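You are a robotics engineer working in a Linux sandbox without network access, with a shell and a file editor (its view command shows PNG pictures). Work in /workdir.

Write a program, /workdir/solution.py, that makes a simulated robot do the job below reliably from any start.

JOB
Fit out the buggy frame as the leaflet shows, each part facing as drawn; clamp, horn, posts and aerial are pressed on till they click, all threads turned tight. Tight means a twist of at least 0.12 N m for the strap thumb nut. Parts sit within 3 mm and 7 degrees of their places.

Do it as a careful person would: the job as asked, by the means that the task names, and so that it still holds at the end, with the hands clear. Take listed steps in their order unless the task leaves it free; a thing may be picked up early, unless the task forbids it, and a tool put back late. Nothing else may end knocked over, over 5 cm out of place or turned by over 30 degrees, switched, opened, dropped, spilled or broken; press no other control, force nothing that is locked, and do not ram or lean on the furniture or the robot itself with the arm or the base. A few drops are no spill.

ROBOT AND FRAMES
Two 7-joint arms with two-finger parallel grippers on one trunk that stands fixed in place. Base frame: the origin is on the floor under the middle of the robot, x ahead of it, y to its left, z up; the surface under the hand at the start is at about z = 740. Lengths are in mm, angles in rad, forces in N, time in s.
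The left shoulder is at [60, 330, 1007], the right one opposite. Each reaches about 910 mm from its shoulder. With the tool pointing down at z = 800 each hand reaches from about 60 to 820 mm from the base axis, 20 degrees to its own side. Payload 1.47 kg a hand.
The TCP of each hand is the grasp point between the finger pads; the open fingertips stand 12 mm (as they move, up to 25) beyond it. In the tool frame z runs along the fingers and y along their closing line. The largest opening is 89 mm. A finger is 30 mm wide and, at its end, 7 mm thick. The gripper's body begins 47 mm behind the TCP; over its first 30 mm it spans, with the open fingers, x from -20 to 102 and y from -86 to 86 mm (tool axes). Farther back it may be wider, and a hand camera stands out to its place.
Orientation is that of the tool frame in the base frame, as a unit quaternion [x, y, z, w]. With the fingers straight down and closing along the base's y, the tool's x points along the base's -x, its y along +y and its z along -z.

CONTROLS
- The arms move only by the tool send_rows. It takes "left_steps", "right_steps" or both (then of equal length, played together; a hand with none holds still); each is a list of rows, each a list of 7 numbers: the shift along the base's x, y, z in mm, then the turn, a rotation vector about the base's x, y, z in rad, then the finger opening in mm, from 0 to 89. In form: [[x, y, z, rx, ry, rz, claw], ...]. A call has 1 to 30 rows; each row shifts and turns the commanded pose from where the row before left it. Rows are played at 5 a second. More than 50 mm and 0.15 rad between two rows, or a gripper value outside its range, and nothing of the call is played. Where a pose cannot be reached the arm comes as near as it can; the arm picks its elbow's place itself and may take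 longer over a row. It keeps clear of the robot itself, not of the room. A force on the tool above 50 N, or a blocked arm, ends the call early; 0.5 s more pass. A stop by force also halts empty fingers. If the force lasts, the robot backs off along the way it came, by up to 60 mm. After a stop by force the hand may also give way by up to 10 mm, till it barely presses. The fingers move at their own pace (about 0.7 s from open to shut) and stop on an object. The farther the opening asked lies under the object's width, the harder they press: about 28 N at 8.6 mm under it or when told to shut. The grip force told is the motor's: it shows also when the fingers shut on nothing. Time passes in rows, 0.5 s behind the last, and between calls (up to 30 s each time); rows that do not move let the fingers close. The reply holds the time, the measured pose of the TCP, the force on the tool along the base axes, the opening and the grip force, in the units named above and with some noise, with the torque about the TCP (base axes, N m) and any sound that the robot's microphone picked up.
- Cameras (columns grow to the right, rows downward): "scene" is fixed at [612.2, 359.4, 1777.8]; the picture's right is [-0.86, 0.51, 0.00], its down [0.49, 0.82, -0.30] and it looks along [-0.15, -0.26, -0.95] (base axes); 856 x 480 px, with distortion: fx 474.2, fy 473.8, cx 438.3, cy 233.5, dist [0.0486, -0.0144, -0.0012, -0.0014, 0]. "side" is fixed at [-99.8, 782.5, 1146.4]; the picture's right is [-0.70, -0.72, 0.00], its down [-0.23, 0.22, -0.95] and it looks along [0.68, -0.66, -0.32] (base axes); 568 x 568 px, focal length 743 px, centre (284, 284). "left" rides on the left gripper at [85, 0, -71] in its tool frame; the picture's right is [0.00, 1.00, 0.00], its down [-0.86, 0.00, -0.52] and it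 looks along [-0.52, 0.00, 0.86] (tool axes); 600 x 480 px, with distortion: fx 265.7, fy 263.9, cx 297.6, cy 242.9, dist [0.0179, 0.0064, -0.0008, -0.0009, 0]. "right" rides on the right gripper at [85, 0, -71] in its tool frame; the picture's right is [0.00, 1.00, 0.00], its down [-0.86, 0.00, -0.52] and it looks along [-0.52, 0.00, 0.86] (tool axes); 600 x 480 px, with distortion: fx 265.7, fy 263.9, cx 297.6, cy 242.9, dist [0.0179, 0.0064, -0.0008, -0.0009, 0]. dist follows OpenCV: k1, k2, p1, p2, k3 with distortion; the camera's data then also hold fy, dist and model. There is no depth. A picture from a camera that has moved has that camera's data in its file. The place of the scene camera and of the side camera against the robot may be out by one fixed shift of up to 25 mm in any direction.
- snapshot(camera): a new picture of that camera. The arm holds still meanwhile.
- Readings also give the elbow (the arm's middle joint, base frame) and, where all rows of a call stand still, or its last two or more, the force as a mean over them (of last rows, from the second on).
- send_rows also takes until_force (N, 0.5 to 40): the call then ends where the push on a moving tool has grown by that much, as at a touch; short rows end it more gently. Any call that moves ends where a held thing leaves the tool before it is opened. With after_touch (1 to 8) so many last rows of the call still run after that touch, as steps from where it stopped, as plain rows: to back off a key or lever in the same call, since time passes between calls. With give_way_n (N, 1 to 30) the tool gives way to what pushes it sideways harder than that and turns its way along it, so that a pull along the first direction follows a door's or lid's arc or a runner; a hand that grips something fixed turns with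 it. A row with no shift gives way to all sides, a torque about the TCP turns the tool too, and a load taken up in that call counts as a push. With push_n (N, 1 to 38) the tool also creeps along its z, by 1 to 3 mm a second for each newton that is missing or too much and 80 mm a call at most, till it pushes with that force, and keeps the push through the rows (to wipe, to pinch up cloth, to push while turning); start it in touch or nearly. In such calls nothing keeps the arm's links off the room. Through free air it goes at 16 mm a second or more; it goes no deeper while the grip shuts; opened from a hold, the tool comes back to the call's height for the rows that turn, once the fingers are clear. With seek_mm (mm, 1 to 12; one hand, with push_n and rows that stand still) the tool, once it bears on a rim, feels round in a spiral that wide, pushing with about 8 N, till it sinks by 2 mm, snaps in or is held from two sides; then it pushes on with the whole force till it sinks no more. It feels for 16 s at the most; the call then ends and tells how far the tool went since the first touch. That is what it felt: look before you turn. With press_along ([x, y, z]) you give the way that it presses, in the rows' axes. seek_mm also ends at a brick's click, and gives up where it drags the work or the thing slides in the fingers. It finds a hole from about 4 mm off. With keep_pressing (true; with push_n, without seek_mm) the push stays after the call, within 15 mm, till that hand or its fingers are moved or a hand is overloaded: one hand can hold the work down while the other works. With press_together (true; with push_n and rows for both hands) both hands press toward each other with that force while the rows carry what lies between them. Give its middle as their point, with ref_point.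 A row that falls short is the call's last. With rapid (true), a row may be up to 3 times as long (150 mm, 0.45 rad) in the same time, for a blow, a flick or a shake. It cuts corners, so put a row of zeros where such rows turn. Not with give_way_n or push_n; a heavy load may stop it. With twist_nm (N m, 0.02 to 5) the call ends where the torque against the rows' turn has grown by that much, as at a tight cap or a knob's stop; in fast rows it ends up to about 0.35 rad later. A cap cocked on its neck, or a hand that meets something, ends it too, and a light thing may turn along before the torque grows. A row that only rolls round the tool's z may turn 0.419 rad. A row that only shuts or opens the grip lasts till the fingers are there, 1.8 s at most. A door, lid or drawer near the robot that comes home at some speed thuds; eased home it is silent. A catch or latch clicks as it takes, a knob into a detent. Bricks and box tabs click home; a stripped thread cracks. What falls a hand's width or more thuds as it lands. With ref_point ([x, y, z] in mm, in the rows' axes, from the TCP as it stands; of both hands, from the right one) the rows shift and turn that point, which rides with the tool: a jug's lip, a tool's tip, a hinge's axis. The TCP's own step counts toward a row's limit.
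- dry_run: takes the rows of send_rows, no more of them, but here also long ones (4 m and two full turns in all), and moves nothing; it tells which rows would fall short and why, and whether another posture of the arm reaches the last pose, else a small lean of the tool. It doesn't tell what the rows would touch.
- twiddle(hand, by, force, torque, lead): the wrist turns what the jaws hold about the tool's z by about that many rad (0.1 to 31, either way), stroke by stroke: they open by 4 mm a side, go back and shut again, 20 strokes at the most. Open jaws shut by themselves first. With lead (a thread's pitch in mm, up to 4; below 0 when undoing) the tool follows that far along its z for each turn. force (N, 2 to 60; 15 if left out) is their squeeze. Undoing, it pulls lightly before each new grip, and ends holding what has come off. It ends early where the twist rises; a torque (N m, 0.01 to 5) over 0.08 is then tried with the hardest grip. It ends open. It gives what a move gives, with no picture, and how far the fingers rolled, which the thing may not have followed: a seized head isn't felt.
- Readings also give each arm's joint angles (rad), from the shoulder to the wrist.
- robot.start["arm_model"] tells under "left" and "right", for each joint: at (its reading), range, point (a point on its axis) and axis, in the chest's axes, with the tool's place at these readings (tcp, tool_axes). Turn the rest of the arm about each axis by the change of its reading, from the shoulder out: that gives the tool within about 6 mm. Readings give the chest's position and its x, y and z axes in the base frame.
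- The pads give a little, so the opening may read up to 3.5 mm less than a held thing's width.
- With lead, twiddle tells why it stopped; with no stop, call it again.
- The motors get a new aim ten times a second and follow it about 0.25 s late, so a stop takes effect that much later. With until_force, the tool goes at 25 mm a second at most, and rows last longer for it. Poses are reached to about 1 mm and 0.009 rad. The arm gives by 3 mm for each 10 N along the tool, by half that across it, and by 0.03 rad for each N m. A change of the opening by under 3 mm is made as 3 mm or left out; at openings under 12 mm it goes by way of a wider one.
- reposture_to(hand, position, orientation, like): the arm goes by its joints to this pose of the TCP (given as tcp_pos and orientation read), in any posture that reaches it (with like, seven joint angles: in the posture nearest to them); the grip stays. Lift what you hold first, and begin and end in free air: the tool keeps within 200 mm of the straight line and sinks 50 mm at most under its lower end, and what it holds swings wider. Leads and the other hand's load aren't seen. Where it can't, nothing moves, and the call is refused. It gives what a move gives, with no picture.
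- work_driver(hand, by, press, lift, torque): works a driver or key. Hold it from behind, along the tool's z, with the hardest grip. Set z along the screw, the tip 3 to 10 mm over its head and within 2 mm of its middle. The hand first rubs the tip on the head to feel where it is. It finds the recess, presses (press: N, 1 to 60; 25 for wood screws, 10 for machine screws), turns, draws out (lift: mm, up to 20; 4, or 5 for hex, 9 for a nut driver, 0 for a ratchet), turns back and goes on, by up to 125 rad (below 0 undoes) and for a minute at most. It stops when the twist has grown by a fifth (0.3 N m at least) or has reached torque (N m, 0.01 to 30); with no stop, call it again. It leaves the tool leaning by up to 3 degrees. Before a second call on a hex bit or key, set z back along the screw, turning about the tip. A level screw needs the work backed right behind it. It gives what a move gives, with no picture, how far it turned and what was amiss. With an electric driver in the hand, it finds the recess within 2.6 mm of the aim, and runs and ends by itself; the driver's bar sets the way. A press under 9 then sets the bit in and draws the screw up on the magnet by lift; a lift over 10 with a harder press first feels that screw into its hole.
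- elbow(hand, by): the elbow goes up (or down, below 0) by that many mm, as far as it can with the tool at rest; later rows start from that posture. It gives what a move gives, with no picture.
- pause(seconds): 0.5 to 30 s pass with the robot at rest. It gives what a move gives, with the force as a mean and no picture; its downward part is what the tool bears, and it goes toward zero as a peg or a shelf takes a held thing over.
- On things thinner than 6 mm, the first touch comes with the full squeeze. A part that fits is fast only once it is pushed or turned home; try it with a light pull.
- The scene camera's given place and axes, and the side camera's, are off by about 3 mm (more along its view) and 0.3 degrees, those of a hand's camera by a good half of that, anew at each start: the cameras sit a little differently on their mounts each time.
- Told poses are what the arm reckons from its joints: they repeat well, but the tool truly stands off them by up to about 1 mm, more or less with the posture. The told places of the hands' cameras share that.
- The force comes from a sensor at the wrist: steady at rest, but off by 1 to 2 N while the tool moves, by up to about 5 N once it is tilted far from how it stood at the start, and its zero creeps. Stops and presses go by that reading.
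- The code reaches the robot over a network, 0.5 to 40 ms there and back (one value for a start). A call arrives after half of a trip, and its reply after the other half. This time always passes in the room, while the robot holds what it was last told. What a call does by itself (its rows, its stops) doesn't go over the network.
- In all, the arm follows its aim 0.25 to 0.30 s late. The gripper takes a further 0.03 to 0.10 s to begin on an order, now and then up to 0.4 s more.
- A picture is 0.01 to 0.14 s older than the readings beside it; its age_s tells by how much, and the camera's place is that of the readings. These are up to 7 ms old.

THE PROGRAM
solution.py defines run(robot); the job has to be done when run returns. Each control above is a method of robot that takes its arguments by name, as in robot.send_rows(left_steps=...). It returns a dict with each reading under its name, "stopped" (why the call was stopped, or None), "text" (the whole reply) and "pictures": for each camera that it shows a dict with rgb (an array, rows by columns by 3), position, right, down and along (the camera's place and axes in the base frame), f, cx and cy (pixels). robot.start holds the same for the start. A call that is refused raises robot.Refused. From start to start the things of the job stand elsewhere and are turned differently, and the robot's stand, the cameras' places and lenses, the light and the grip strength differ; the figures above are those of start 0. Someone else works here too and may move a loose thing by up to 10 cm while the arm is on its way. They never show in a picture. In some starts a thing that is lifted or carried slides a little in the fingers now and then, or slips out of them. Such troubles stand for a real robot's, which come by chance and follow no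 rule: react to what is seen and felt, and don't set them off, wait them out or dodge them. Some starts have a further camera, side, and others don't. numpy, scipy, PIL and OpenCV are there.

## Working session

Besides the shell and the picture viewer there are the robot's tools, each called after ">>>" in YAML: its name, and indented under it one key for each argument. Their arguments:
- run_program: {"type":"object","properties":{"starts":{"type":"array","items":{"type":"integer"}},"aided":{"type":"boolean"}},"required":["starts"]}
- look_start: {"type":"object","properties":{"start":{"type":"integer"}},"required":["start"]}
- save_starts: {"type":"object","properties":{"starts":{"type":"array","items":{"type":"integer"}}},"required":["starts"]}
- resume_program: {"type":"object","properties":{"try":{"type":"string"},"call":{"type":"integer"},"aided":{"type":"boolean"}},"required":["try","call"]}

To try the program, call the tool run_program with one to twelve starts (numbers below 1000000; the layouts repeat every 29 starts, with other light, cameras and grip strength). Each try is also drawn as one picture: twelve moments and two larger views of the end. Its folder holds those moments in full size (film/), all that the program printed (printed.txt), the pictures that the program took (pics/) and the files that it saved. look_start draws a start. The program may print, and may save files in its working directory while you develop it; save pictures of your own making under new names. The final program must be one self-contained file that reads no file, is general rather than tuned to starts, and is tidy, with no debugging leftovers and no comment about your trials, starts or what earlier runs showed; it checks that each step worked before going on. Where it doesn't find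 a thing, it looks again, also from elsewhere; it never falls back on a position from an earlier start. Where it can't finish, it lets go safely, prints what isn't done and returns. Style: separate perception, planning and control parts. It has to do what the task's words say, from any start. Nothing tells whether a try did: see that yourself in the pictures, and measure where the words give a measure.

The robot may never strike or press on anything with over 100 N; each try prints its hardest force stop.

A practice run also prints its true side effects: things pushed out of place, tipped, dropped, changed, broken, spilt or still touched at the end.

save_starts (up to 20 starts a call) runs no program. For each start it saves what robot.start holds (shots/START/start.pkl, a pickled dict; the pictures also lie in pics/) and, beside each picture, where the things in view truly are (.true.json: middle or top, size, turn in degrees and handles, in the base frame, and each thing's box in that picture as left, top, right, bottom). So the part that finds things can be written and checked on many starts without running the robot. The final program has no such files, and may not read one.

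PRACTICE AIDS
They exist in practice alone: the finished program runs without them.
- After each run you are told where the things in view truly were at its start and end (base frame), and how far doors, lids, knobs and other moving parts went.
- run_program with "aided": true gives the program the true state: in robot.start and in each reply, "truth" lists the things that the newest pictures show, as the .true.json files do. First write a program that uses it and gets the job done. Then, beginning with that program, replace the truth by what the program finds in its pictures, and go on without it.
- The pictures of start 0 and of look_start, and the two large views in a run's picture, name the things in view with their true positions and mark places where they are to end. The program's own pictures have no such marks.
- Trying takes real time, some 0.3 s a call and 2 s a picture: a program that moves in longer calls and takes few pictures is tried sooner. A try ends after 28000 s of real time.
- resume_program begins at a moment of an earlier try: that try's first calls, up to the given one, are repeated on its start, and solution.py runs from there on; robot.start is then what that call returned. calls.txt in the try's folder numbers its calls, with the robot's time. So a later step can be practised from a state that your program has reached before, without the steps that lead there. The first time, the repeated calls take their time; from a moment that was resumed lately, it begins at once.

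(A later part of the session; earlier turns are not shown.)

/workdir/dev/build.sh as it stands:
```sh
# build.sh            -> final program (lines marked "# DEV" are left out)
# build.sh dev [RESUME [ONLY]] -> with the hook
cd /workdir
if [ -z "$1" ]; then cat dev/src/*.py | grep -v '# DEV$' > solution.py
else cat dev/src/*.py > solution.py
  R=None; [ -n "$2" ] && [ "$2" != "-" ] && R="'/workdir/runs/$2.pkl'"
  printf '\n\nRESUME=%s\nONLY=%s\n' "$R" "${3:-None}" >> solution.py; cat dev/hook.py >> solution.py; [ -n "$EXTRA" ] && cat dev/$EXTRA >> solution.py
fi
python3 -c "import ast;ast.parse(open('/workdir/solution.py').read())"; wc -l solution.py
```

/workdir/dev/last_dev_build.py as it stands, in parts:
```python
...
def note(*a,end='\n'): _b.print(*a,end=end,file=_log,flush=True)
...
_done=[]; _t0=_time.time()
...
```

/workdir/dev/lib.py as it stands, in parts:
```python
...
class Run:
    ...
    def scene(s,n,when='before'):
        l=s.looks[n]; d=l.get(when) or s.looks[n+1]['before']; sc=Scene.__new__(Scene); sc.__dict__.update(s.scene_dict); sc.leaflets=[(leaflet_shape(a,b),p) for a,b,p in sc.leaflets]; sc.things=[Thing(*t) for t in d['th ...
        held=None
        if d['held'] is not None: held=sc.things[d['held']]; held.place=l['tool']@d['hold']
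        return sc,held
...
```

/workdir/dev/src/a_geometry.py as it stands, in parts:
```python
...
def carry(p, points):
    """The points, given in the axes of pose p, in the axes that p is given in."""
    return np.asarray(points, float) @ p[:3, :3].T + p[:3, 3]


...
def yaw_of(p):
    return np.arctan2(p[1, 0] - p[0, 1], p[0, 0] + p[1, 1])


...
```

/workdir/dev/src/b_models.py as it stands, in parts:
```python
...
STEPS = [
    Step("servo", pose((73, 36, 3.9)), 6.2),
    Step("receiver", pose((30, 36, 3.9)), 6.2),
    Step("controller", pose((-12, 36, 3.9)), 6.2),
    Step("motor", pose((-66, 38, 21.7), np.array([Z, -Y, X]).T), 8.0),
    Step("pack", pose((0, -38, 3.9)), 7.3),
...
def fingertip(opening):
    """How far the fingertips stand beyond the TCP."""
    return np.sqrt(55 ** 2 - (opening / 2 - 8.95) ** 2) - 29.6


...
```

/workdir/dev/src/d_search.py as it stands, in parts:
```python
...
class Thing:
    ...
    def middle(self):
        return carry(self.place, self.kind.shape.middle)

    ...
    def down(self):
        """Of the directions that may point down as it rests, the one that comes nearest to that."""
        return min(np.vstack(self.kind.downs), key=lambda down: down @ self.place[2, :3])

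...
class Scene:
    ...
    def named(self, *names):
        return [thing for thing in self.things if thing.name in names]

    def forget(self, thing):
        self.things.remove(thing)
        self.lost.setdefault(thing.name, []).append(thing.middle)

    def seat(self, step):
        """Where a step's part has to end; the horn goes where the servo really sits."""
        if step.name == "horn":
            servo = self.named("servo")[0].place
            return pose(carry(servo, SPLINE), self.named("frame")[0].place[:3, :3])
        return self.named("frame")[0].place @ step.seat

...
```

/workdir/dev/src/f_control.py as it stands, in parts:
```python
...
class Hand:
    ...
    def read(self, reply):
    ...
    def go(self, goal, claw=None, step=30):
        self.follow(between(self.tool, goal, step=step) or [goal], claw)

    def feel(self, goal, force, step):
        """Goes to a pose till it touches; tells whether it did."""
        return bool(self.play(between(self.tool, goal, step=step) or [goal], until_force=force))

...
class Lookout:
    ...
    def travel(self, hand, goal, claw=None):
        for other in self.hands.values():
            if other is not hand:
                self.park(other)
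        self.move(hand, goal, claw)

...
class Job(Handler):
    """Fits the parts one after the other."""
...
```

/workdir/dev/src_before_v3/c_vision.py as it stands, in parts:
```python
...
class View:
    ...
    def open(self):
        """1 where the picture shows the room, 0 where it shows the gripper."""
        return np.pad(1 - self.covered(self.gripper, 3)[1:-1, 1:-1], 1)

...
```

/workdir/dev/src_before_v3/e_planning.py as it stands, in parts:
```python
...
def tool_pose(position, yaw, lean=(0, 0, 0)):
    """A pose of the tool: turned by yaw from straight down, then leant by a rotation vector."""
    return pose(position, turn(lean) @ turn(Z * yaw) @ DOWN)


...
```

```bash
cd /workdir; cat dev/src/e_planning.py
```

```text
# ======================================================================================
# Planning
# ======================================================================================

DOWN = np.diag([-1.0, 1.0, -1.0])
SPAN = 638  # how far the wrist is taken from the shoulder, a little short of the stretched arm
PARK = np.array([290.0, 630.0, 1030.0])  # where the left hand waits; the right one mirrors it


def tool_pose(position, yaw, lean=(0, 0, 0)):
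    """A pose of the tool: turned by yaw from straight down, then leant by a rotation vector."""
    return pose(position, turn(lean) @ turn(Z * yaw) @ DOWN)


def wrist_of(tools):
    return tools[..., :3, 3] - 250 * tools[..., :3, 2]


def lean_and_yaw(tool):
    across = np.cross(-Z, tool[:3, 2])
    lean = unit(across) * np.arccos(np.clip(-tool[2, 2], -1, 1))
    return lean, yaw_of(turn(-lean) @ tool[:3, :3] @ DOWN)


class Arm:
    """The kinematics of one arm, in the postures that keep its elbow up."""

    def __init__(self, start, side):
        model = start["arm_model"][side]
        chest = pose(start["chest position"], np.array(start["chest axes"]).T)
        self.at = np.array(model["at"])
        self.low, self.high = (np.array(model["range"]) + [0.12, -0.12]).T
        self.points = carry(chest, model["point"])
        self.axes = unit(np.array(model["axis"]) @ chest[:3, :3].T)
        self.tool = chest @ pose(model["tcp"], np.array(model["tool_axes"]).T)
        self.shoulder = self.points[0]
        self.sense = np.sign(self.axes[0, 2])
        self.barred = []  # poses of the tool that the arm did not get to

    def forward(self, angles):
        """For many postures the tool's pose, and a point on each joint's axis and that axis."""
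        moved = np.tile(np.eye(4), (len(angles), 1, 1))
        points, axes = [], []
        for point, axis, by in zip(self.points, self.axes, (angles - self.at).T):
            points.append(moved[:, :3, :3] @ point + moved[:, :3, 3])
            axes.append(moved[:, :3, :3] @ axis)
            step = np.tile(np.eye(4), (len(angles), 1, 1))
            step[:, :3, :3] = turn(np.outer(by, axis))
            step[:, :3, 3] = point - step[:, :3, :3] @ point
            moved = moved @ step
        return moved @ self.tool, np.stack(points, 1), np.stack(axes, 1)

    def bearing(self, tools):
        """The direction from the shoulder to the wrist."""
        wrist = wrist_of(tools) - self.shoulder
        return np.arctan2(wrist[..., 1], wrist[..., 0])

    def solve(self, tools, span=SPAN):
        """For many poses of the tool: the joint angles, and if they serve."""
        angles = np.tile([0, 0.1, 0, 1.7, 0, 1.2, 0], (len(tools), 1)).astype(float)
        angles[:, 0] = self.sense * self.bearing(tools)
        facing = np.arctan2(tools[:, 0, 1], -tools[:, 1, 1])
        angles[:, 6] = angles[:, 0] - self.sense * facing
        free = [0, 1, 3, 4, 5, 6]
        for _ in range(16):
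            reached, points, axes = self.forward(angles)
            miss = np.hstack([tools[:, :3, 3] - reached[:, :3, 3],
                              300 * rotvec_of(tools[:, :3, :3] @ reached[:, :3, :3].transpose(0, 2, 1))])
            rates = np.dstack([np.cross(axes, reached[:, None, :3, 3] - points), 300 * axes])[:, free]
            step = np.linalg.solve(rates @ rates.transpose(0, 2, 1) + 100 * np.eye(6),
                                   rates @ miss[..., None])[..., 0]
            angles[:, free] += step / np.maximum(np.abs(step).max(1, keepdims=True) / 0.5, 1)
        angles[:, 6] = wrapped(angles[:, 6])
        good = ((np.abs(miss).max(1) < 0.5) & np.all((angles > self.low) & (angles < self.high), 1)
                & (angles[:, 3] < 2.9) & (angles[:, 5] > 0.3) & (np.abs(angles[:, 4]) < 2.0)
                & (np.linalg.norm(points[:, 5] - self.shoulder, axis=1) < span))
        return angles, good

    def misgivings(self, tools):
        """A cost for poses near the trunk, near the other arm as it waits, or like one that was not reached."""
        wrists, other = wrist_of(tools)[..., :2], self.shoulder[:2] * (1, -1)
        line = PARK[:2] * np.sign(other) - other
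        along = np.clip((wrists - other) @ line / (line @ line), 0, 1)
        room = np.linalg.norm(wrists - other - along[..., None] * line, axis=-1)
        costs = np.where((room < 180) | (wrists[..., 0] < 90), np.inf, np.maximum(260 - room, 0) / 12)
        for barred in self.barred:
            off = np.abs(tools - barred)
            costs += np.where(off[..., :3, 3].max(-1) < 70,
                              np.where(off[..., :3, :3].max((-1, -2)) < 0.25, np.inf, 4), 0)
        return costs

    def winding(self, start, angles, goal, goal_angles):
        """The change of yaw from start to goal that keeps the last joint within its range."""
        rough = (self.sense * (angles[6] - goal_angles[6])
                 + wrapped(self.bearing(goal) - self.bearing(start)))
        return rough + wrapped(lean_and_yaw(goal)[1] - lean_and_yaw(start)[1] - rough)


def between(start, goal, winding=None, step=40.0):
    """Poses of the tool, one for each row, that lead evenly from start to goal."""
    (lean, yaw), (last_lean, last_yaw) = lean_and_yaw(start), lean_and_yaw(goal)
    winding = wrapped(last_yaw - yaw) if winding is None else winding
    shift, tilt = goal[:3, 3] - start[:3, 3], last_lean - lean
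    swing = np.hypot(winding, np.linalg.norm(tilt)) + 0.5 * np.linalg.norm(tilt)
    count = int(np.ceil(max(np.linalg.norm(shift) / step, swing / 0.14) - 1e-4))
    return [tool_pose(start[:3, 3] + k * shift, yaw + k * winding, lean + k * tilt)
            for k in np.arange(1, count + 1) / max(count, 1)]


PLAY = 12    # how much wider than a thing the fingers come to it
RELEASE = 4  # and leave it


def pinch_grips(shape, point, line, width, ways, cost):
    """The grips at one pinch with the fingers pointing these ways: (tool's pose, width, how poor it is)."""
    skin = shape.skin[::len(shape.skin) // 400 + 1]
    for along, side in itertools.product(ways, (1, -1)):
        axes = np.array([np.cross(side * line, along), side * line, along]).T
        local = (skin - point) @ axes
        wide = local[np.abs(local[:, 1]) > width / 2 + 0.8]
        for depth, offset in itertools.product((4.5, 6, 7.5, 11), (0, 6, -6, 9, -9, 11, -11)):
            tcp = np.array([offset, 0, depth - fingertip(width)])
            if np.any((np.abs(wide[:, 0] - offset) < 17.5) & (wide[:, 2] < depth + 1.5)):
                continue
            behind = local[local[:, 2] < tcp[2] - 40] - tcp
            if min(part.distance(behind, 6).min(initial=6) for part in (PALM, CASING)) >= 6:
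                shallow = max(8 - min(depth - 1.8, 14.4 - abs(offset)), 0)
                yield pose(point + axes @ tcp, axes), width, cost + 0.5 * shallow + 0.05 * abs(offset) - 0.02 * depth


@functools.cache
def square_grips(name, spare=False):
    """The grips, in a thing's axes, whose pads lie square on it: at its usual pinches or at its spare ones."""
    kind, grips = KINDS[name], []
    for number, (point, line, width) in enumerate(kind.spares if spare else kind.pinches):
        line = unit(line)
        ways = turn(np.outer(np.radians(np.arange(0, 360, 10)), line)) @ (-Z if abs(line[2]) < 0.9 else X)
        grips += pinch_grips(kind.shape, point, line, width, ways, 8 if spare else number)
    return grips


def skew_grips(thing, cramped):
    """Grips that close askew on a thing as it lies: good for fetching it, not for seating it.

    For a cramped place they are also off centre, and close not quite level.
    """
    kind, up, grips = thing.kind, thing.place[2, :3], []
    shifts = list(itertools.product((0, 9, -9, 17, -17), (0, 0.2, -0.2))) if cramped else [(0, 0)]
    for point, square, _ in kind.pinches:
        if abs(unit(square) @ up) > 0.3:
            continue
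        most = 90 if kind.turns == ROUND and abs(up[2]) > 0.9 else 45
        for skew in np.radians(np.arange(-most, most + 1, 7.5)):
            across = turn(up * skew) @ unit(np.cross(up, square))
            line, offsets = np.cross(across, up), kind.shape.skin - point
            extent = offsets[np.abs(offsets @ across) < 20] @ line
            ways = turn(np.outer(np.radians(np.arange(-60, 61, 10 if cramped else 5)), line)) @ -up
            for aside, roll in shifts:
                width, rolled = np.ptp(extent) + 2 * abs(aside), turn(across * roll)
                middle = point + line * (aside + (extent.max() + extent.min()) / 2) + up * abs(roll) * (width / 2 + 7)
                if width < 80 and abs(roll) * width < 7:
                    grips += pinch_grips(kind.shape, middle, rolled @ line, width, ways @ rolled.T,
                                         3 * abs(skew) + 0.5 * abs(aside))
    return grips


def spread(solids, spacing):
    """Points on the faces and edges of solids, about so far apart."""
    shape = Shape(solids, spacing / 4)
    points = np.vstack([shape.edge_points, shape.skin])
    points = points[np.argsort(np.linalg.norm(wrapped(points, spacing), axis=1))]
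    return np.vstack([shape.corners, points[np.unique(np.round(points / spacing), axis=0, return_index=True)[1]]])


class Terrain:
    """The heights of all that the gripper has to keep clear of."""

    FINGERS = np.vstack([FINGER.corners, FINGER.edge_points[::3]])
    LINKS = spread(LINK.solids, 12)
    BODY = spread(PALM.solids + CASING.solids + [peg("white", 0, 0, -290, -185, 55, sides=12)], 12)

    def __init__(self, scene, *without):
        unknown = cv2.resize(scene.unknown, FINE.size[::-1], interpolation=cv2.INTER_NEAREST)
        self.heights = np.maximum(FINE.heights(scene.bodies(*without), scene.level), unknown)
        self.near, self.middling, self.wide = (cv2.dilate(self.heights, np.ones((size, size), np.uint8))
                                               for size in (3, 7, 17))

    @staticmethod
    def over(heights, tools, points):
        """For each pose of the tool, how high its lowest point is over the heights."""
        points = points @ tools[:, :3, :3].transpose(0, 2, 1) + tools[:, None, :3, 3]
        return (points[..., 2] - heights[FINE.index(points)]).min(1)

    def clearances(self, tools, openings, for_fingers, for_body):
        """How far the fingers, and the rest of the gripper, are over the heights given for them."""
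        openings = np.broadcast_to(openings, len(tools))
        tips = np.c_[0 * openings, openings / 2, fingertip(openings)][:, None]
        fingers, links = (np.hstack([points + tips, (points + tips) * (1, -1, 1)])
                          for points in (self.FINGERS, self.LINKS))
        return (self.over(for_fingers, tools, fingers),
                np.minimum(self.over(for_body, tools, links), self.over(for_body, tools, self.BODY)))

    def gaps(self, tools, opening):
        """How far the whole gripper is over all that is near it."""
        return np.minimum(*self.clearances(tools, opening, self.wide, self.wide))

    def admits(self, tools, widths, play, tight=False):
        """Whether the gripper can close at these poses, and come there with its fingers opened by play."""
        heights, spare = ((self.heights, self.middling), 0.3) if tight else ((self.near, self.wide), 1.0)
        good = np.ones(len(tools), bool)
        for back, wider in ((0, 0), (0, play), (12, play), (30, play), (60, play)):
            some = np.flatnonzero(good)
            fingers, body = self.clearances(tools[some] @ pose(-back * Z), np.minimum(widths[some] + wider, 89),
                                            *heights)
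            good[some] = (fingers > 0.8 * spare) & (body > 5 * spare)
        return good

    def room(self, tool, width):
        """By how much the fingers can open round a thing at this pose; 0 if they hardly can."""
        return next((play for play in (PLAY, 8, 6, RELEASE)
                     if self.admits(tool[None], np.array([width]), play, tight=True)), 0)


@dataclass
class Leg:
    """One pick and put: by which hand, with which grip, and from and to which poses of the thing."""
    side: str
    grip: np.ndarray
    width: float
    source: np.ndarray
    target: np.ndarray
    cost: float
    square: bool
    last: bool = True


class Stances:
    """For one arm and each grip, the best of some poses of a thing; closely checked only on demand."""

    def __init__(self, planner, side, places, play, extra=0.0, seating=False):
        self.arm, self.places, self.play = planner.arms[side], np.array(places), play
        self.terrain, self.grips, self.widths = planner.terrain, planner.grips, planner.widths
        tools = self.places[:, None] @ planner.grips
        tilt = np.arccos(np.clip(-tools[..., 2, 2], -1, 1))
        roll = np.abs(tools[..., 2, 1])
        span = np.linalg.norm(wrist_of(tools) - self.arm.shoulder, axis=-1)
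        lowest = (tools[..., 2, 3] + fingertip(planner.widths) * tools[..., 2, 2] - 13.5 * np.abs(tools[..., 2, 0])
                  - planner.widths / 2 * roll)
        good = ((tilt < (1.6 if planner.thing.fallen else 1.25)) & (tools[..., 2, 0] > -0.7)
                & (span < 730) & (span > 170) & (lowest > planner.scene.level))
        slant = tilt + 2 * roll
        costs = 3 * slant + seating * (2 * slant + 20 * np.maximum(slant - 0.36, 0)) + np.reshape(extra, (-1, 1))
        costs += 15 * np.maximum(tilt - 1.25, 0)
        costs += np.maximum(span - 640, 0) / 60 + np.maximum(300 - span, 0) / 40 + self.arm.misgivings(tools)
        self.costs = np.where(good, costs, np.inf)
        self.sure = np.zeros(self.costs.shape, bool)
        for failed in planner.shunned:
            off = np.abs(tools - failed)
            self.costs += 3 * ((off[..., :3, 3].max(-1) < 30) & (off[..., :3, :3].max((-1, -2)) < 0.25))

    def prefer(self, tool, extra):
        """Makes those poses cheaper that are turned like the tool."""
        self.costs += extra + 0.25 * (3 - np.einsum("pij,gjk,ik->pg", self.places[:, :3, :3],
                                                    self.grips[:, :3, :3], tool[:3, :3], optimize=True))

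    def check(self, grips):
        """Tries the cheapest poses for these grips against the terrain and the arm's reach."""
        doubtful = np.where(self.sure[:, grips], np.inf, self.costs[:, grips])
        doubtful[np.argsort(np.argsort(doubtful, 0), 0) >= 4] = np.inf
        known = np.where(self.sure[:, grips], self.costs[:, grips], np.inf).min(0)
        at, by = np.nonzero(np.isfinite(doubtful) & (doubtful <= known))
        by = grips[by]
        tools = self.places[at] @ self.grips[by]
        good = self.terrain.admits(tools, self.widths[by], min(self.play, 6), tight=True)
        for poses, span in ((tools, SPAN), (tools + pose(40 * Z) - np.eye(4), SPAN), (tools @ pose(-60 * Z), SPAN + 8)):
            if good.any():
                good[good] = self.arm.solve(poses[good], span)[1]
        self.sure[at, by] = True
        self.costs[at[~good], by[~good]] = np.inf
        self.costs[at[good], by[good]] += 4 * ~self.terrain.admits(tools[good], self.widths[by[good]], self.play)


class Planner:
    """Chooses hands, grips and resting places that take a thing to its seat."""

    def __init__(self, hands, scene, thing, step=None, shunned=(), grips="square"):
        """shunned are poses of the tool that went wrong before; grips is "square", "skew" or "cramped"."""
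        self.scene, self.thing, self.step, self.shunned = scene, thing, step, shunned
        self.square = square = grips == "square"
        self.holder = next((hand for hand in hands.values() if hand.thing is thing), None)
        self.arms = {side: hand.arm for side, hand in hands.items() if self.holder in (None, hand)}
        self.terrain = Terrain(scene, thing)
        spares = square_grips(thing.name, True) if thing.fallen and not self.holder else []
        if self.holder:
            choice = [(inverse(self.holder.hold), self.holder.width, 0.0)]
        else:
            choice = ([] if square else skew_grips(thing, grips == "cramped")) or square_grips(thing.name)
        self.grips, self.widths, self.costs = map(np.array, zip(*choice, *spares))
        self.spare = np.arange(len(self.grips)) >= len(choice)
        sources = thing.kind.variants(thing.place) if square and not self.holder else [thing.place]
        self.picks = self.stances(sources, PLAY)
        for side, picks in self.picks.items():
            picks.prefer(hands[side].tool, 1.0 * hands[side].parked)
            if self.holder:
                picks.costs[:], picks.sure[:] = 0, True

    def stances(self, *details):
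        return {side: Stances(self, side, *details) for side in self.arms}

    def seats(self):
        """The stances at the seat. A spare grip makes nothing fast; a nut is turned on the tool's axis."""
        seats = self.stances(self.thing.kind.variants(self.scene.seat(self.step)), RELEASE, 0, True)
        off_axis = np.linalg.norm(self.grips[:, :2, 3] + 15 * self.grips[:, :2, 2], axis=1)
        askew = ((self.grips[:, 2, 2] > -0.997) | (off_axis > 2)) & (self.step.fastening == "thread")
        for stances in seats.values():
            stances.costs[:, askew | (self.spare & bool(self.step.fastening))] = np.inf
        return seats

    def leg(self, picks, puts):
        """The cheapest leg from one of the picks to one of the puts."""
        while True:
            totals = {side: self.costs + picks[side].costs.min(0) + puts[side].costs.min(0) for side in self.arms}
            side = min(totals, key=lambda side: totals[side].min())
            order = np.argsort(totals[side])[:min(40, np.isfinite(totals[side]).sum())]
            if not len(order):
                return None
            ends = picks[side], puts[side]
            chosen = [end.costs[:, order[0]].argmin() for end in ends]
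            doubtful = [end for end, at in zip(ends, chosen) if not end.sure[at, order[0]]]
            if not doubtful:
                source, target = (end.places[at] for end, at in zip(ends, chosen))
                return Leg(side, self.grips[order[0]], self.widths[order[0]], source, target,
                           totals[side][order[0]], self.square)
            doubtful[0].check(order)

    def spots(self):
        """Some free places on the table, the handiest first."""
        scene = self.scene
        free = scene.bare * ROUGH.shrunk(scene.top, 12) * (scene.unknown <= scene.level)
        free[ROUGH.heights(scene.bodies(self.thing), scene.level) > scene.level] = 0
        room = cv2.distanceTransform(free, cv2.DIST_L2, 5) * ROUGH.cell - max(self.thing.kind.shape.radius, 22)
        bound = scene.seat(self.step)[1, 3] if self.step else self.thing.middle[1]
        handy = np.array([420.0, 0.7 * bound + 0.3 * self.thing.middle[1]])
        costs = np.linalg.norm(ROUGH.centres - handy, axis=-1) + 10 * np.maximum(30 - room, 0)
        shoulder = np.abs(next(iter(self.arms.values())).shoulder[:2])
        costs += 3 * np.maximum(360 - np.linalg.norm(np.abs(ROUGH.centres) - shoulder, axis=-1), 0)
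        costs[room <= 8] = np.inf
        for _ in range(5):
            if np.isfinite(costs.min()):
                spot = ROUGH.centres[np.unravel_index(costs.argmin(), costs.shape)]
                costs[ROUGH.around(spot, 70) > 0] = np.inf
                yield spot

    def stop(self, down, stands, spot):
        """The best leg to a rest at a spot; its cost includes the leg from there to the seat.

        A stand is how the thing is let go: the direction that points down, the height, and a cost.
        """
        kind, level, yaws, dead_end = self.thing.kind, self.scene.level, np.arange(12) * np.pi / 6, None
        puts = self.stances([kind.resting(tipped, *spot, level + drop, yaw)
                             for yaw in yaws for tipped, drop, _ in stands],
                            RELEASE, [cost for _ in yaws for _, _, cost in stands])
        while leg := self.leg(self.picks, puts):
            leg.last = False
            if self.holder:
                return leg
            number = np.abs(puts[leg.side].places - leg.target).sum((1, 2)).argmin() // len(stands)
            rested = kind.resting(down, *spot, level, yaws[number])
            onward = self.leg(self.stances(kind.variants(rested), PLAY), self.seats)
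            leg.cost += onward.cost if onward else 100
            changed = angle_between(self.thing.nearest(rested), self.thing.place) > 0.8
            if onward or (changed and unit(down) @ self.step.seat[2, :3] > -0.5):
                return leg
            dead_end = dead_end or leg
            for put in puts.values():
                put.costs[number * len(stands):(number + 1) * len(stands)] = np.inf
        return dead_end

    def relay(self):
        """A leg that leaves the thing on the table as near as can be to how it is seated."""
        kind, spots, best = self.thing.kind, list(self.spots()), None
        for down in sorted(kind.rests, key=lambda down: unit(down) @ self.step.seat[2, :3]):
            loose = [(tipped, drop, 2 * number + 1.3 * drop) for drop in (0, 3, 7)
                     for number, tipped in enumerate([down] + kind.tipped(down, self.thing.down))]
            for spot, stands in itertools.product(spots, (loose[:1], loose)):
                best = min(filter(None, [best, self.stop(down, stands, spot)]), key=lambda leg: leg.cost, default=None)
                if best and best.cost < 15:
                    break
            if best and not 29.5 < best.cost < 100:
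                break
        return best

    def fetch(self):
        """A leg that brings the thing to a handy place on the table, if it can with the same side down."""
        downs = [self.thing.down] + ([self.grips[0, :3, 2]] if self.holder else [])
        stands = list(itertools.product((0, 4, 12, 25) if self.holder else (0,), np.arange(8) * np.pi / 4))
        for down, spot in itertools.product(downs, self.spots()):
            puts = [self.thing.kind.resting(down, *spot, self.scene.level + drop, yaw) for drop, yaw in stands]
            if leg := self.leg(self.picks, self.stances(puts, RELEASE, [2 * drop for drop, _ in stands])):
                leg.last = False
                return leg
        return None

    def plan(self):
        """The next leg: straight to the seat, unless that is awkward and a stop on the way makes it easy."""
        if not self.square:
            return self.fetch()
        direct = self.leg(self.picks, self.seats)
        if direct and direct.cost < (25 if self.holder else 11.5):
            return direct
        relay = self.relay()
        return direct if direct and (not relay or direct.cost < relay.cost + 2) else relay


def vantage(hands, terrain, point, distance, earlier):
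    """The handiest side and pose of the tool to see a point from, other than from earlier places."""
    best = np.inf, None, None
    for hand in hands:
        outward = unit(np.cross(point - hand.arm.shoulder, Z))
        tools = np.array([tool_pose(point, yaw, lean * outward) for yaw in np.arange(12) * np.pi / 6
                          for lean in (0, 0.3, 0.6)])
        eyes = point - distance * tools[:, :3, :3] @ unit((-0.35, 0, 1))
        tools[:, :3, 3] = eyes - tools[:, :3, :3] @ hand.camera.mount[:3, 3]
        sights = point + np.linspace(0.3, 1, 12)[:, None, None] * (eyes - point)
        angles, good = hand.arm.solve(tools)
        good &= terrain.gaps(tools, 89) > 20
        good &= np.all(sights[..., 2] > terrain.heights[FINE.index(sights)], 0)
        costs = np.abs(angles - hand.angles).max(1) + hand.parked + 6 * (1 + tools[:, 2, 2])
        costs += hand.arm.misgivings(tools)
        for eye in earlier:
            costs += 12 * np.maximum(0.6 - np.linalg.norm(unit(eyes - point) - unit(eye - point), axis=1), 0)
        costs[~good] = np.inf
        best = min(best, (costs.min(), hand, tools[costs.argmin()]), key=lambda choice: choice[0])
    return best[1:]


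def over_crown(arm, angles, crown):
    """The steepest pose of the tool in reach that has the near end of the shut fingertips on a point."""
    reach = crown - arm.shoulder
    yaws = np.arctan2(reach[1], reach[0]) + np.array([0.4, -0.4])  # the wrist's stop lies between them
    tools = np.array([tool_pose(crown, yaw, -lean * turn(Z * yaw) @ Y)
                      @ pose((-min(10 + 20 * lean, 13), 0, 0.7 - fingertip(0)))
                      for lean in np.arange(0, 0.6, 0.05) for yaw in yaws])
    postures, good = arm.solve(tools + pose(40 * Z) - np.eye(4))
    costs = 20 * np.arccos(-tools[:, 2, 2].clip(-1, 1)) + 0.2 * np.abs(postures - angles).max(1)
    return tools[np.argmin(costs + arm.misgivings(tools) + 100 * ~good)]


def rows_along(corners):
    """Poses of the tool, one for each row, through corners given as (pose, change of yaw to it)."""
    return [tool for (start, _), (goal, winding) in zip(corners, corners[1:])
            for tool in between(start, goal, winding)]


def scrape(tools, openings, load, terrain):
    """By how much the gripper and its load come too near the things, going through these poses."""
    halves = np.array(tools[-1:] + [half for a, b in zip(tools, tools[1:]) for half in between(a, b, step=14)])
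    gaps = np.min([terrain.gaps(halves, opening) for opening in openings], 0)
    if load is not None:
        gaps = np.minimum(gaps, terrain.over(terrain.wide, halves, load))
    aside = np.minimum(*(np.linalg.norm(halves[:, :2, 3] - end[:2, 3], axis=1)
                         + 100 * np.abs(halves[:, :3, :3] - end[:3, :3]).max((1, 2)) for end in (tools[0], tools[-1])))
    return np.where(aside > 2, np.minimum(18, 4 + aside / 2) - gaps, 0).max(initial=0)


def ways(arm, start, angles, goal, openings, load, terrain):
    """Lists of poses that lead from start to goal over the things and round the leaflets, the best first."""
    winding = arm.winding(start, angles, goal, arm.solve(goal[None])[0][0])
    (lean, yaw), (last_lean, _) = lean_and_yaw(start), lean_and_yaw(goal)
    queue, allowed = [], np.inf
    for rise, pull, slant in itertools.product((0, 25, 50, 80, 120, 170, 230), (0, 70, 150, 250), (0, 1)):
        cruise = min(start[2, 3], goal[2, 3]) + rise
        ends = [np.r_[tool[:2, 3], max(tool[2, 3], cruise)] for tool in (start, goal)]
        inner = [end + unit((arm.shoulder - end) * (1, 0.3, 0)) * min(pull, max(end[0] - 380, 0)) for end in ends]
        corners = [(start, 0)] + [(tool_pose(place, yaw, lean), 0) for place in (ends[0], inner[0])[slant:]]
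        corners += [(tool_pose(place, yaw + winding, last_lean), by)
                    for place, by in ((inner[1], winding), (ends[1], 0))[:2 - slant]] + [(goal, 0)]
        if pull or not slant:
            tools = rows_along(corners) or [goal]
            heapq.heappush(queue, (len(tools) + slant, len(queue), None, tools))
    while queue:
        cost, number, closeness, tools = heapq.heappop(queue)
        if closeness is None:
            closeness = scrape([start] + tools, openings, load, terrain)
            cost += 5 * closeness + 50 * (~arm.solve(np.array(tools), SPAN + 8)[1]).sum()
            heapq.heappush(queue, (cost, number, closeness, tools))
        elif closeness < allowed:
            allowed = min(allowed, closeness + 3)
            yield tools
```

```bash
cd /workdir; export OMP_NUM_THREADS=1 OPENBLAS_NUM_THREADS=1; (for a in "0 1" "3 2" "4 3"; do timeout 180 python3 dev/t_rests.py $a horn servo; done > /tmp/r1.txt 2>&1 &); for a in "6 4" "7 5" "22 6"; do timeout 180 python3 dev/t_rests.py $a horn servo; done; sleep 15; cat /tmp/r1.txt
```

```text
servo [0.1.0.]l40:50/40(8)r20:0/0(1) 1s | [-0.-1.-0.]l40:30/60(9)r20:0/0(1) 0s | [1.0.0.]r20:30/60(5)r20:0/0(1) 1s | [-1.-0.-0.]r20:60/30(11) 0s | [-0.30.1.]l40:16/68(111)l40:50/40(8)r20:0/0(1) 4s
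servo [0.1.0.]r40:20/70(15)l20:10/10(3) 2s | [-0.-1.-0.]r40:20/70(15)l20:10/10(3) 2s | [1.0.0.]r20:30/60(8)l20:10/10(3) 1s | [-1.-0.-0.]l20:30/60(7)l20:10/10(3) 1s | [-0.30.1.]r40:52/19(112)l40:50/40(10)l20:10/10(2) 4s
horn [1.-0.20.]r32:0/67(12)l14:10/10(4) 1s | [-1.-0.20.]l32:0/67(13)l14:10/10(3) 1s | [0.0.11.]r14:3/46(129)r32:0/67(12)l14:10/10(4) 17s
servo [0.1.0.]l40:50/40(9)r20:0/0(-0) 0s | [-0.-1.-0.]r40:50/40(8)r20:0/0(1) 0s | [1.0.0.]r20:50/40(5)r20:0/0(0) 0s | [-1.-0.-0.]r20:20/70(12)r20:0/0(-0) 0s | [-0.30.1.]r20:4/44(112)r40:30/60(9)r20:0/0(-0) 3s
horn [1.-0.20.]l32:0/67(11)r14:0/0(2) 1s | [-1.-0.20.]r32:0/67(11)r14:0/0(1) 1s | [0.0.11.]r14:3/46(129)l32:0/67(10)r14:0/0(2) 14s
servo [0.1.0.]r40:30/60(8)l20:0/0(-0) 1s | [-0.-1.-0.]r40:20/70(17)l20:0/0(-0) 2s | [1.0.0.]l20:20/70(7)l20:0/0(-0) 0s | [-1.-0.-0.]r20:50/40(5)r20:0/0(0) 0s | [-0.30.1.]r40:43/29(112)r40:50/40(8)l20:0/0(-0) 5s
horn [1.-0.20.]r32:0/67(10)l14:0/0(2) 1s | [-1.-0.20.]l32:0/67(12)l14:0/0(2) 1s | [0.0.11.]r14:3/46(129)l32:0/67(10)l14:0/0(2) 16s
servo [0.1.0.]l40:50/40(12)r20:0/0(-0) 0s | [-0.-1.-0.]r40:40/50(8)l20:0/0(-0) 0s | [1.0.0.]r20:30/60(5)l20:0/0(-0) 1s | [-1.-0.-0.]l20:30/60(5)l20:0/0(0) 1s | [-0.30.1.]l40:19/37(112)r40:30/60(8)l20:0/0(0) 4s
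horn [1.-0.20.]r32:0/67(10)l14:0/0(1) 1s | [-1.-0.20.]l32:0/67(13)l14:0/0(2) 1s | [0.0.11.]l14:3/46(129)r32:0/67(11)l14:0/0(1) 19s
servo [0.1.0.]l40:50/40(7)r20:0/0(0) 0s | [-0.-1.-0.]r40:20/70(21)r20:0/0(-0) 1s | [1.0.0.]l20:30/60(12)l20:0/0(1) 0s | [-1.-0.-0.]r20:50/40(11)l20:0/0(1) 0s | [-0.30.1.]r40:16/68(111)r40:50/40(7)r20:0/0(-0) 3sTraceback (most recent call last):
  File "/workdir/dev/t_rests.py", line 8, in <module>
    th=min([t for t in sc.named(step.name) if not t.seated],key=lambda t:np.linalg.norm(t.middle-sc.seat(step)[:3,3]))
ValueError: min() iterable argument is empty
```

```bash
cd /workdir; cat > dev/x_late.py <<'EOF'


# test hook: begin in mid-job (first DONE steps are seated); at the end push the tall stay over
DONE=5
_survey2=Job.survey
def _late(self):
    _survey2(self); sc=self.scene
    for i,st in enumerate(STEPS[:DONE]):
        sc.things=[t for t in sc.things if t.name!=st.name or t.seated]
        sc.things.append(Thing(st.name,sc.seat(st),1,True)); _done.append(i)
    for t in sc.named('horn'): note('horn at',t.middle.round(),t.down.round(2),t.score)
Job.survey=_late
_fit2=Job.fit; _pushed=[]
def _pfit(self,step):
    _fit2(self,step)
    if step is STEPS[16] and not _pushed:
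        _pushed.append(1); seat=self.scene.seat(STEPS[12]); hand=self.hands['left']; yaw=yaw_of(seat)+np.pi/2
        at=lambda x,z: tool_pose(carry(seat,(x,0,z+fingertip(0))),yaw)
        self.travel(hand,at(-18,90),0); hand.go(at(-18,46)); hand.feel(at(-3,46),3,1); hand.go(at(-18,46)); hand.go(at(-18,100),60)
Job.fit=_pfit
EOF
EXTRA=x_late.py bash dev/build.sh dev; sed -n 288,300p runs/048_start211/calls.txt
```

```text
2584 solution.py
288 439.3 s send_rows
289 440.2 s send_rows
290 441.9 s send_rows
291 442.8 s send_rows
292 443.8 s send_rows
293 445.5 s send_rows
294 446.4 s send_rows
295 447.4 s send_rows
296 449.1 s send_rows
297 450.0 s send_rows
298 451.0 s send_rows
299 451.9 s send_rows
300 452.9 s send_rows
```

```bash
cd /workdir; grep -n "snapshot" runs/048_start211/calls.txt | awk -F: '$1>170 && $1<330' | tr '\n' ';'; ls runs/048_start211/pics/*.png | xargs -n1 basename | sort -n | awk '{print NR-1": "$0}' | sed -n 55,75p | tr '\n' ';'; grep -c snapshot runs/048_start211/calls.txt;  ls runs/048_start211/pics/*.png | wc -l;  ls runs/048_start211/pics/000*.png | wc -l
```

```text
171:171 269.8 s snapshot;176:176 273.0 s snapshot;178:178 274.2 s snapshot;186:186 284.5 s snapshot;190:190 289.8 s snapshot;196:196 297.4 s snapshot;199:199 301.8 s snapshot;204:204 312.3 s snapshot;212:212 322.2 s snapshot;215:215 326.3 s snapshot;218:218 334.9 s snapshot;224:224 342.6 s snapshot;228:228 351.9 s snapshot;236:236 364.1 s snapshot;241:241 374.6 s snapshot;248:248 396.8 s snapshot;254:254 404.4 s snapshot;260:260 408.8 s snapshot;264:264 412.5 s snapshot;267:267 416.4 s snapshot;270:270 420.9 s snapshot;276:276 428.4 s snapshot;279:279 430.7 s snapshot;281:281 431.8 s snapshot;54: 226_right.png;55: 229_right.png;56: 235_right.png;57: 243_right.png;58: 247_right.png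;59: 250_right.png;60: 256_right.png;61: 261_right.png;62: 269_right.png;63: 275_left.png;64: 283_right.png;65: 289_right.png;66: 295_right.png;67: 300_right.png;68: 303_right.png;69: 306_right.png;70: 312_right.png;71: 315_right.png;72: 317_right.png;73: 382_right.png;74: 384_right.png;134
138
4
```

>>> resume_program:
  try: "048_start211"
  call: 264
  aided: true

```text
start 211: the program ran to its end; ended at 1501 s after 617 calls; force stops 0; side effects: none; picture: runs/049_start211/film.png
truly, at the start (base frame, mm): buggy motor middle [473.0, 221.0, 758.0], turned 107.0 degrees; speed controller middle [486.0, 131.0, 751.0], turned -100.0 degrees; receiver middle [822.0, 99.0, 749.0], turned -178.0 degrees; steering servo middle [464.0, -425.0, 762.0], turned 164.0 degrees; drive pack middle [433.0, -20.0, 751.0], turned -21.0 degrees; pack strap middle [384.0, -376.0, 749.0], turned -92.0 degrees; front buffer middle [586.0, 141.0, 749.0], turned -84.0 degrees; buffer brace middle [422.0, -250.0, 748.0], turned 92.0 degrees; short red damper stay middle [709.0, -335.0, 767.0], turned -89.0 degrees; tall blue damper stay middle [710.0, -391.0, 774.0], turned -89.0 degrees; motor clamp middle [608.0, 222.0, 748.0], turned 162.0 degrees; strap thumb nut middle [472.0, -328.0, 746.0], turned -171.0 degrees; body post middle [597.0, -335.0, 778.0], turned -89.0 degrees; strap thumb nut middle [396.0, -186.0, 746.0], turned 0.0 degrees; body post middle [598.0, -395.0, 778.0], turned -89.0 degrees; servo horn middle [412.0, -91.0, 746.0], turned 94.0 degrees
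truly, at the end (base frame, mm): buggy motor middle [675.0, -20.0, 762.0], turned -93.0 degrees; speed controller middle [670.0, -81.0, 755.0], turned 88.0 degrees; receiver middle [668.0, -123.0, 753.0], turned 88.0 degrees; steering servo middle [667.0, -165.0, 766.0], turned -92.0 degrees; drive pack middle [595.0, -90.0, 755.0], turned 88.0 degrees; pack strap middle [596.0, -89.0, 776.0], turned -92.0 degrees; front buffer middle [626.0, -280.0, 753.0], turned -92.0 degrees; buffer brace middle [626.0, -277.0, 770.0], turned 88.0 degrees; short red damper stay middle [628.0, -219.0, 789.0], turned 87.0 degrees; tall blue damper stay middle [638.0, 39.0, 796.0], turned -92.0 degrees; motor clamp middle [674.0, -27.0, 767.0], turned 88.0 degrees; strap thumb nut middle [598.0, -12.0, 779.0], turned -155.0 degrees; body post middle [654.0, -278.0, 797.0], turned 149.0 degrees; strap thumb nut middle [592.0, -167.0, 779.0], turned -2.0 degrees; body post middle [598.0, -276.0, 797.0], turned -76.0 degrees; servo horn middle [657.0, -175.0, 791.0], turned -94.0 degrees
buffer: the buffer moved in the fingers
aerial: the aerial moved in the fingers
aerial: the aerial moved in the fingers
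tall stay: the tall stay leans
All parts are fitted.
```

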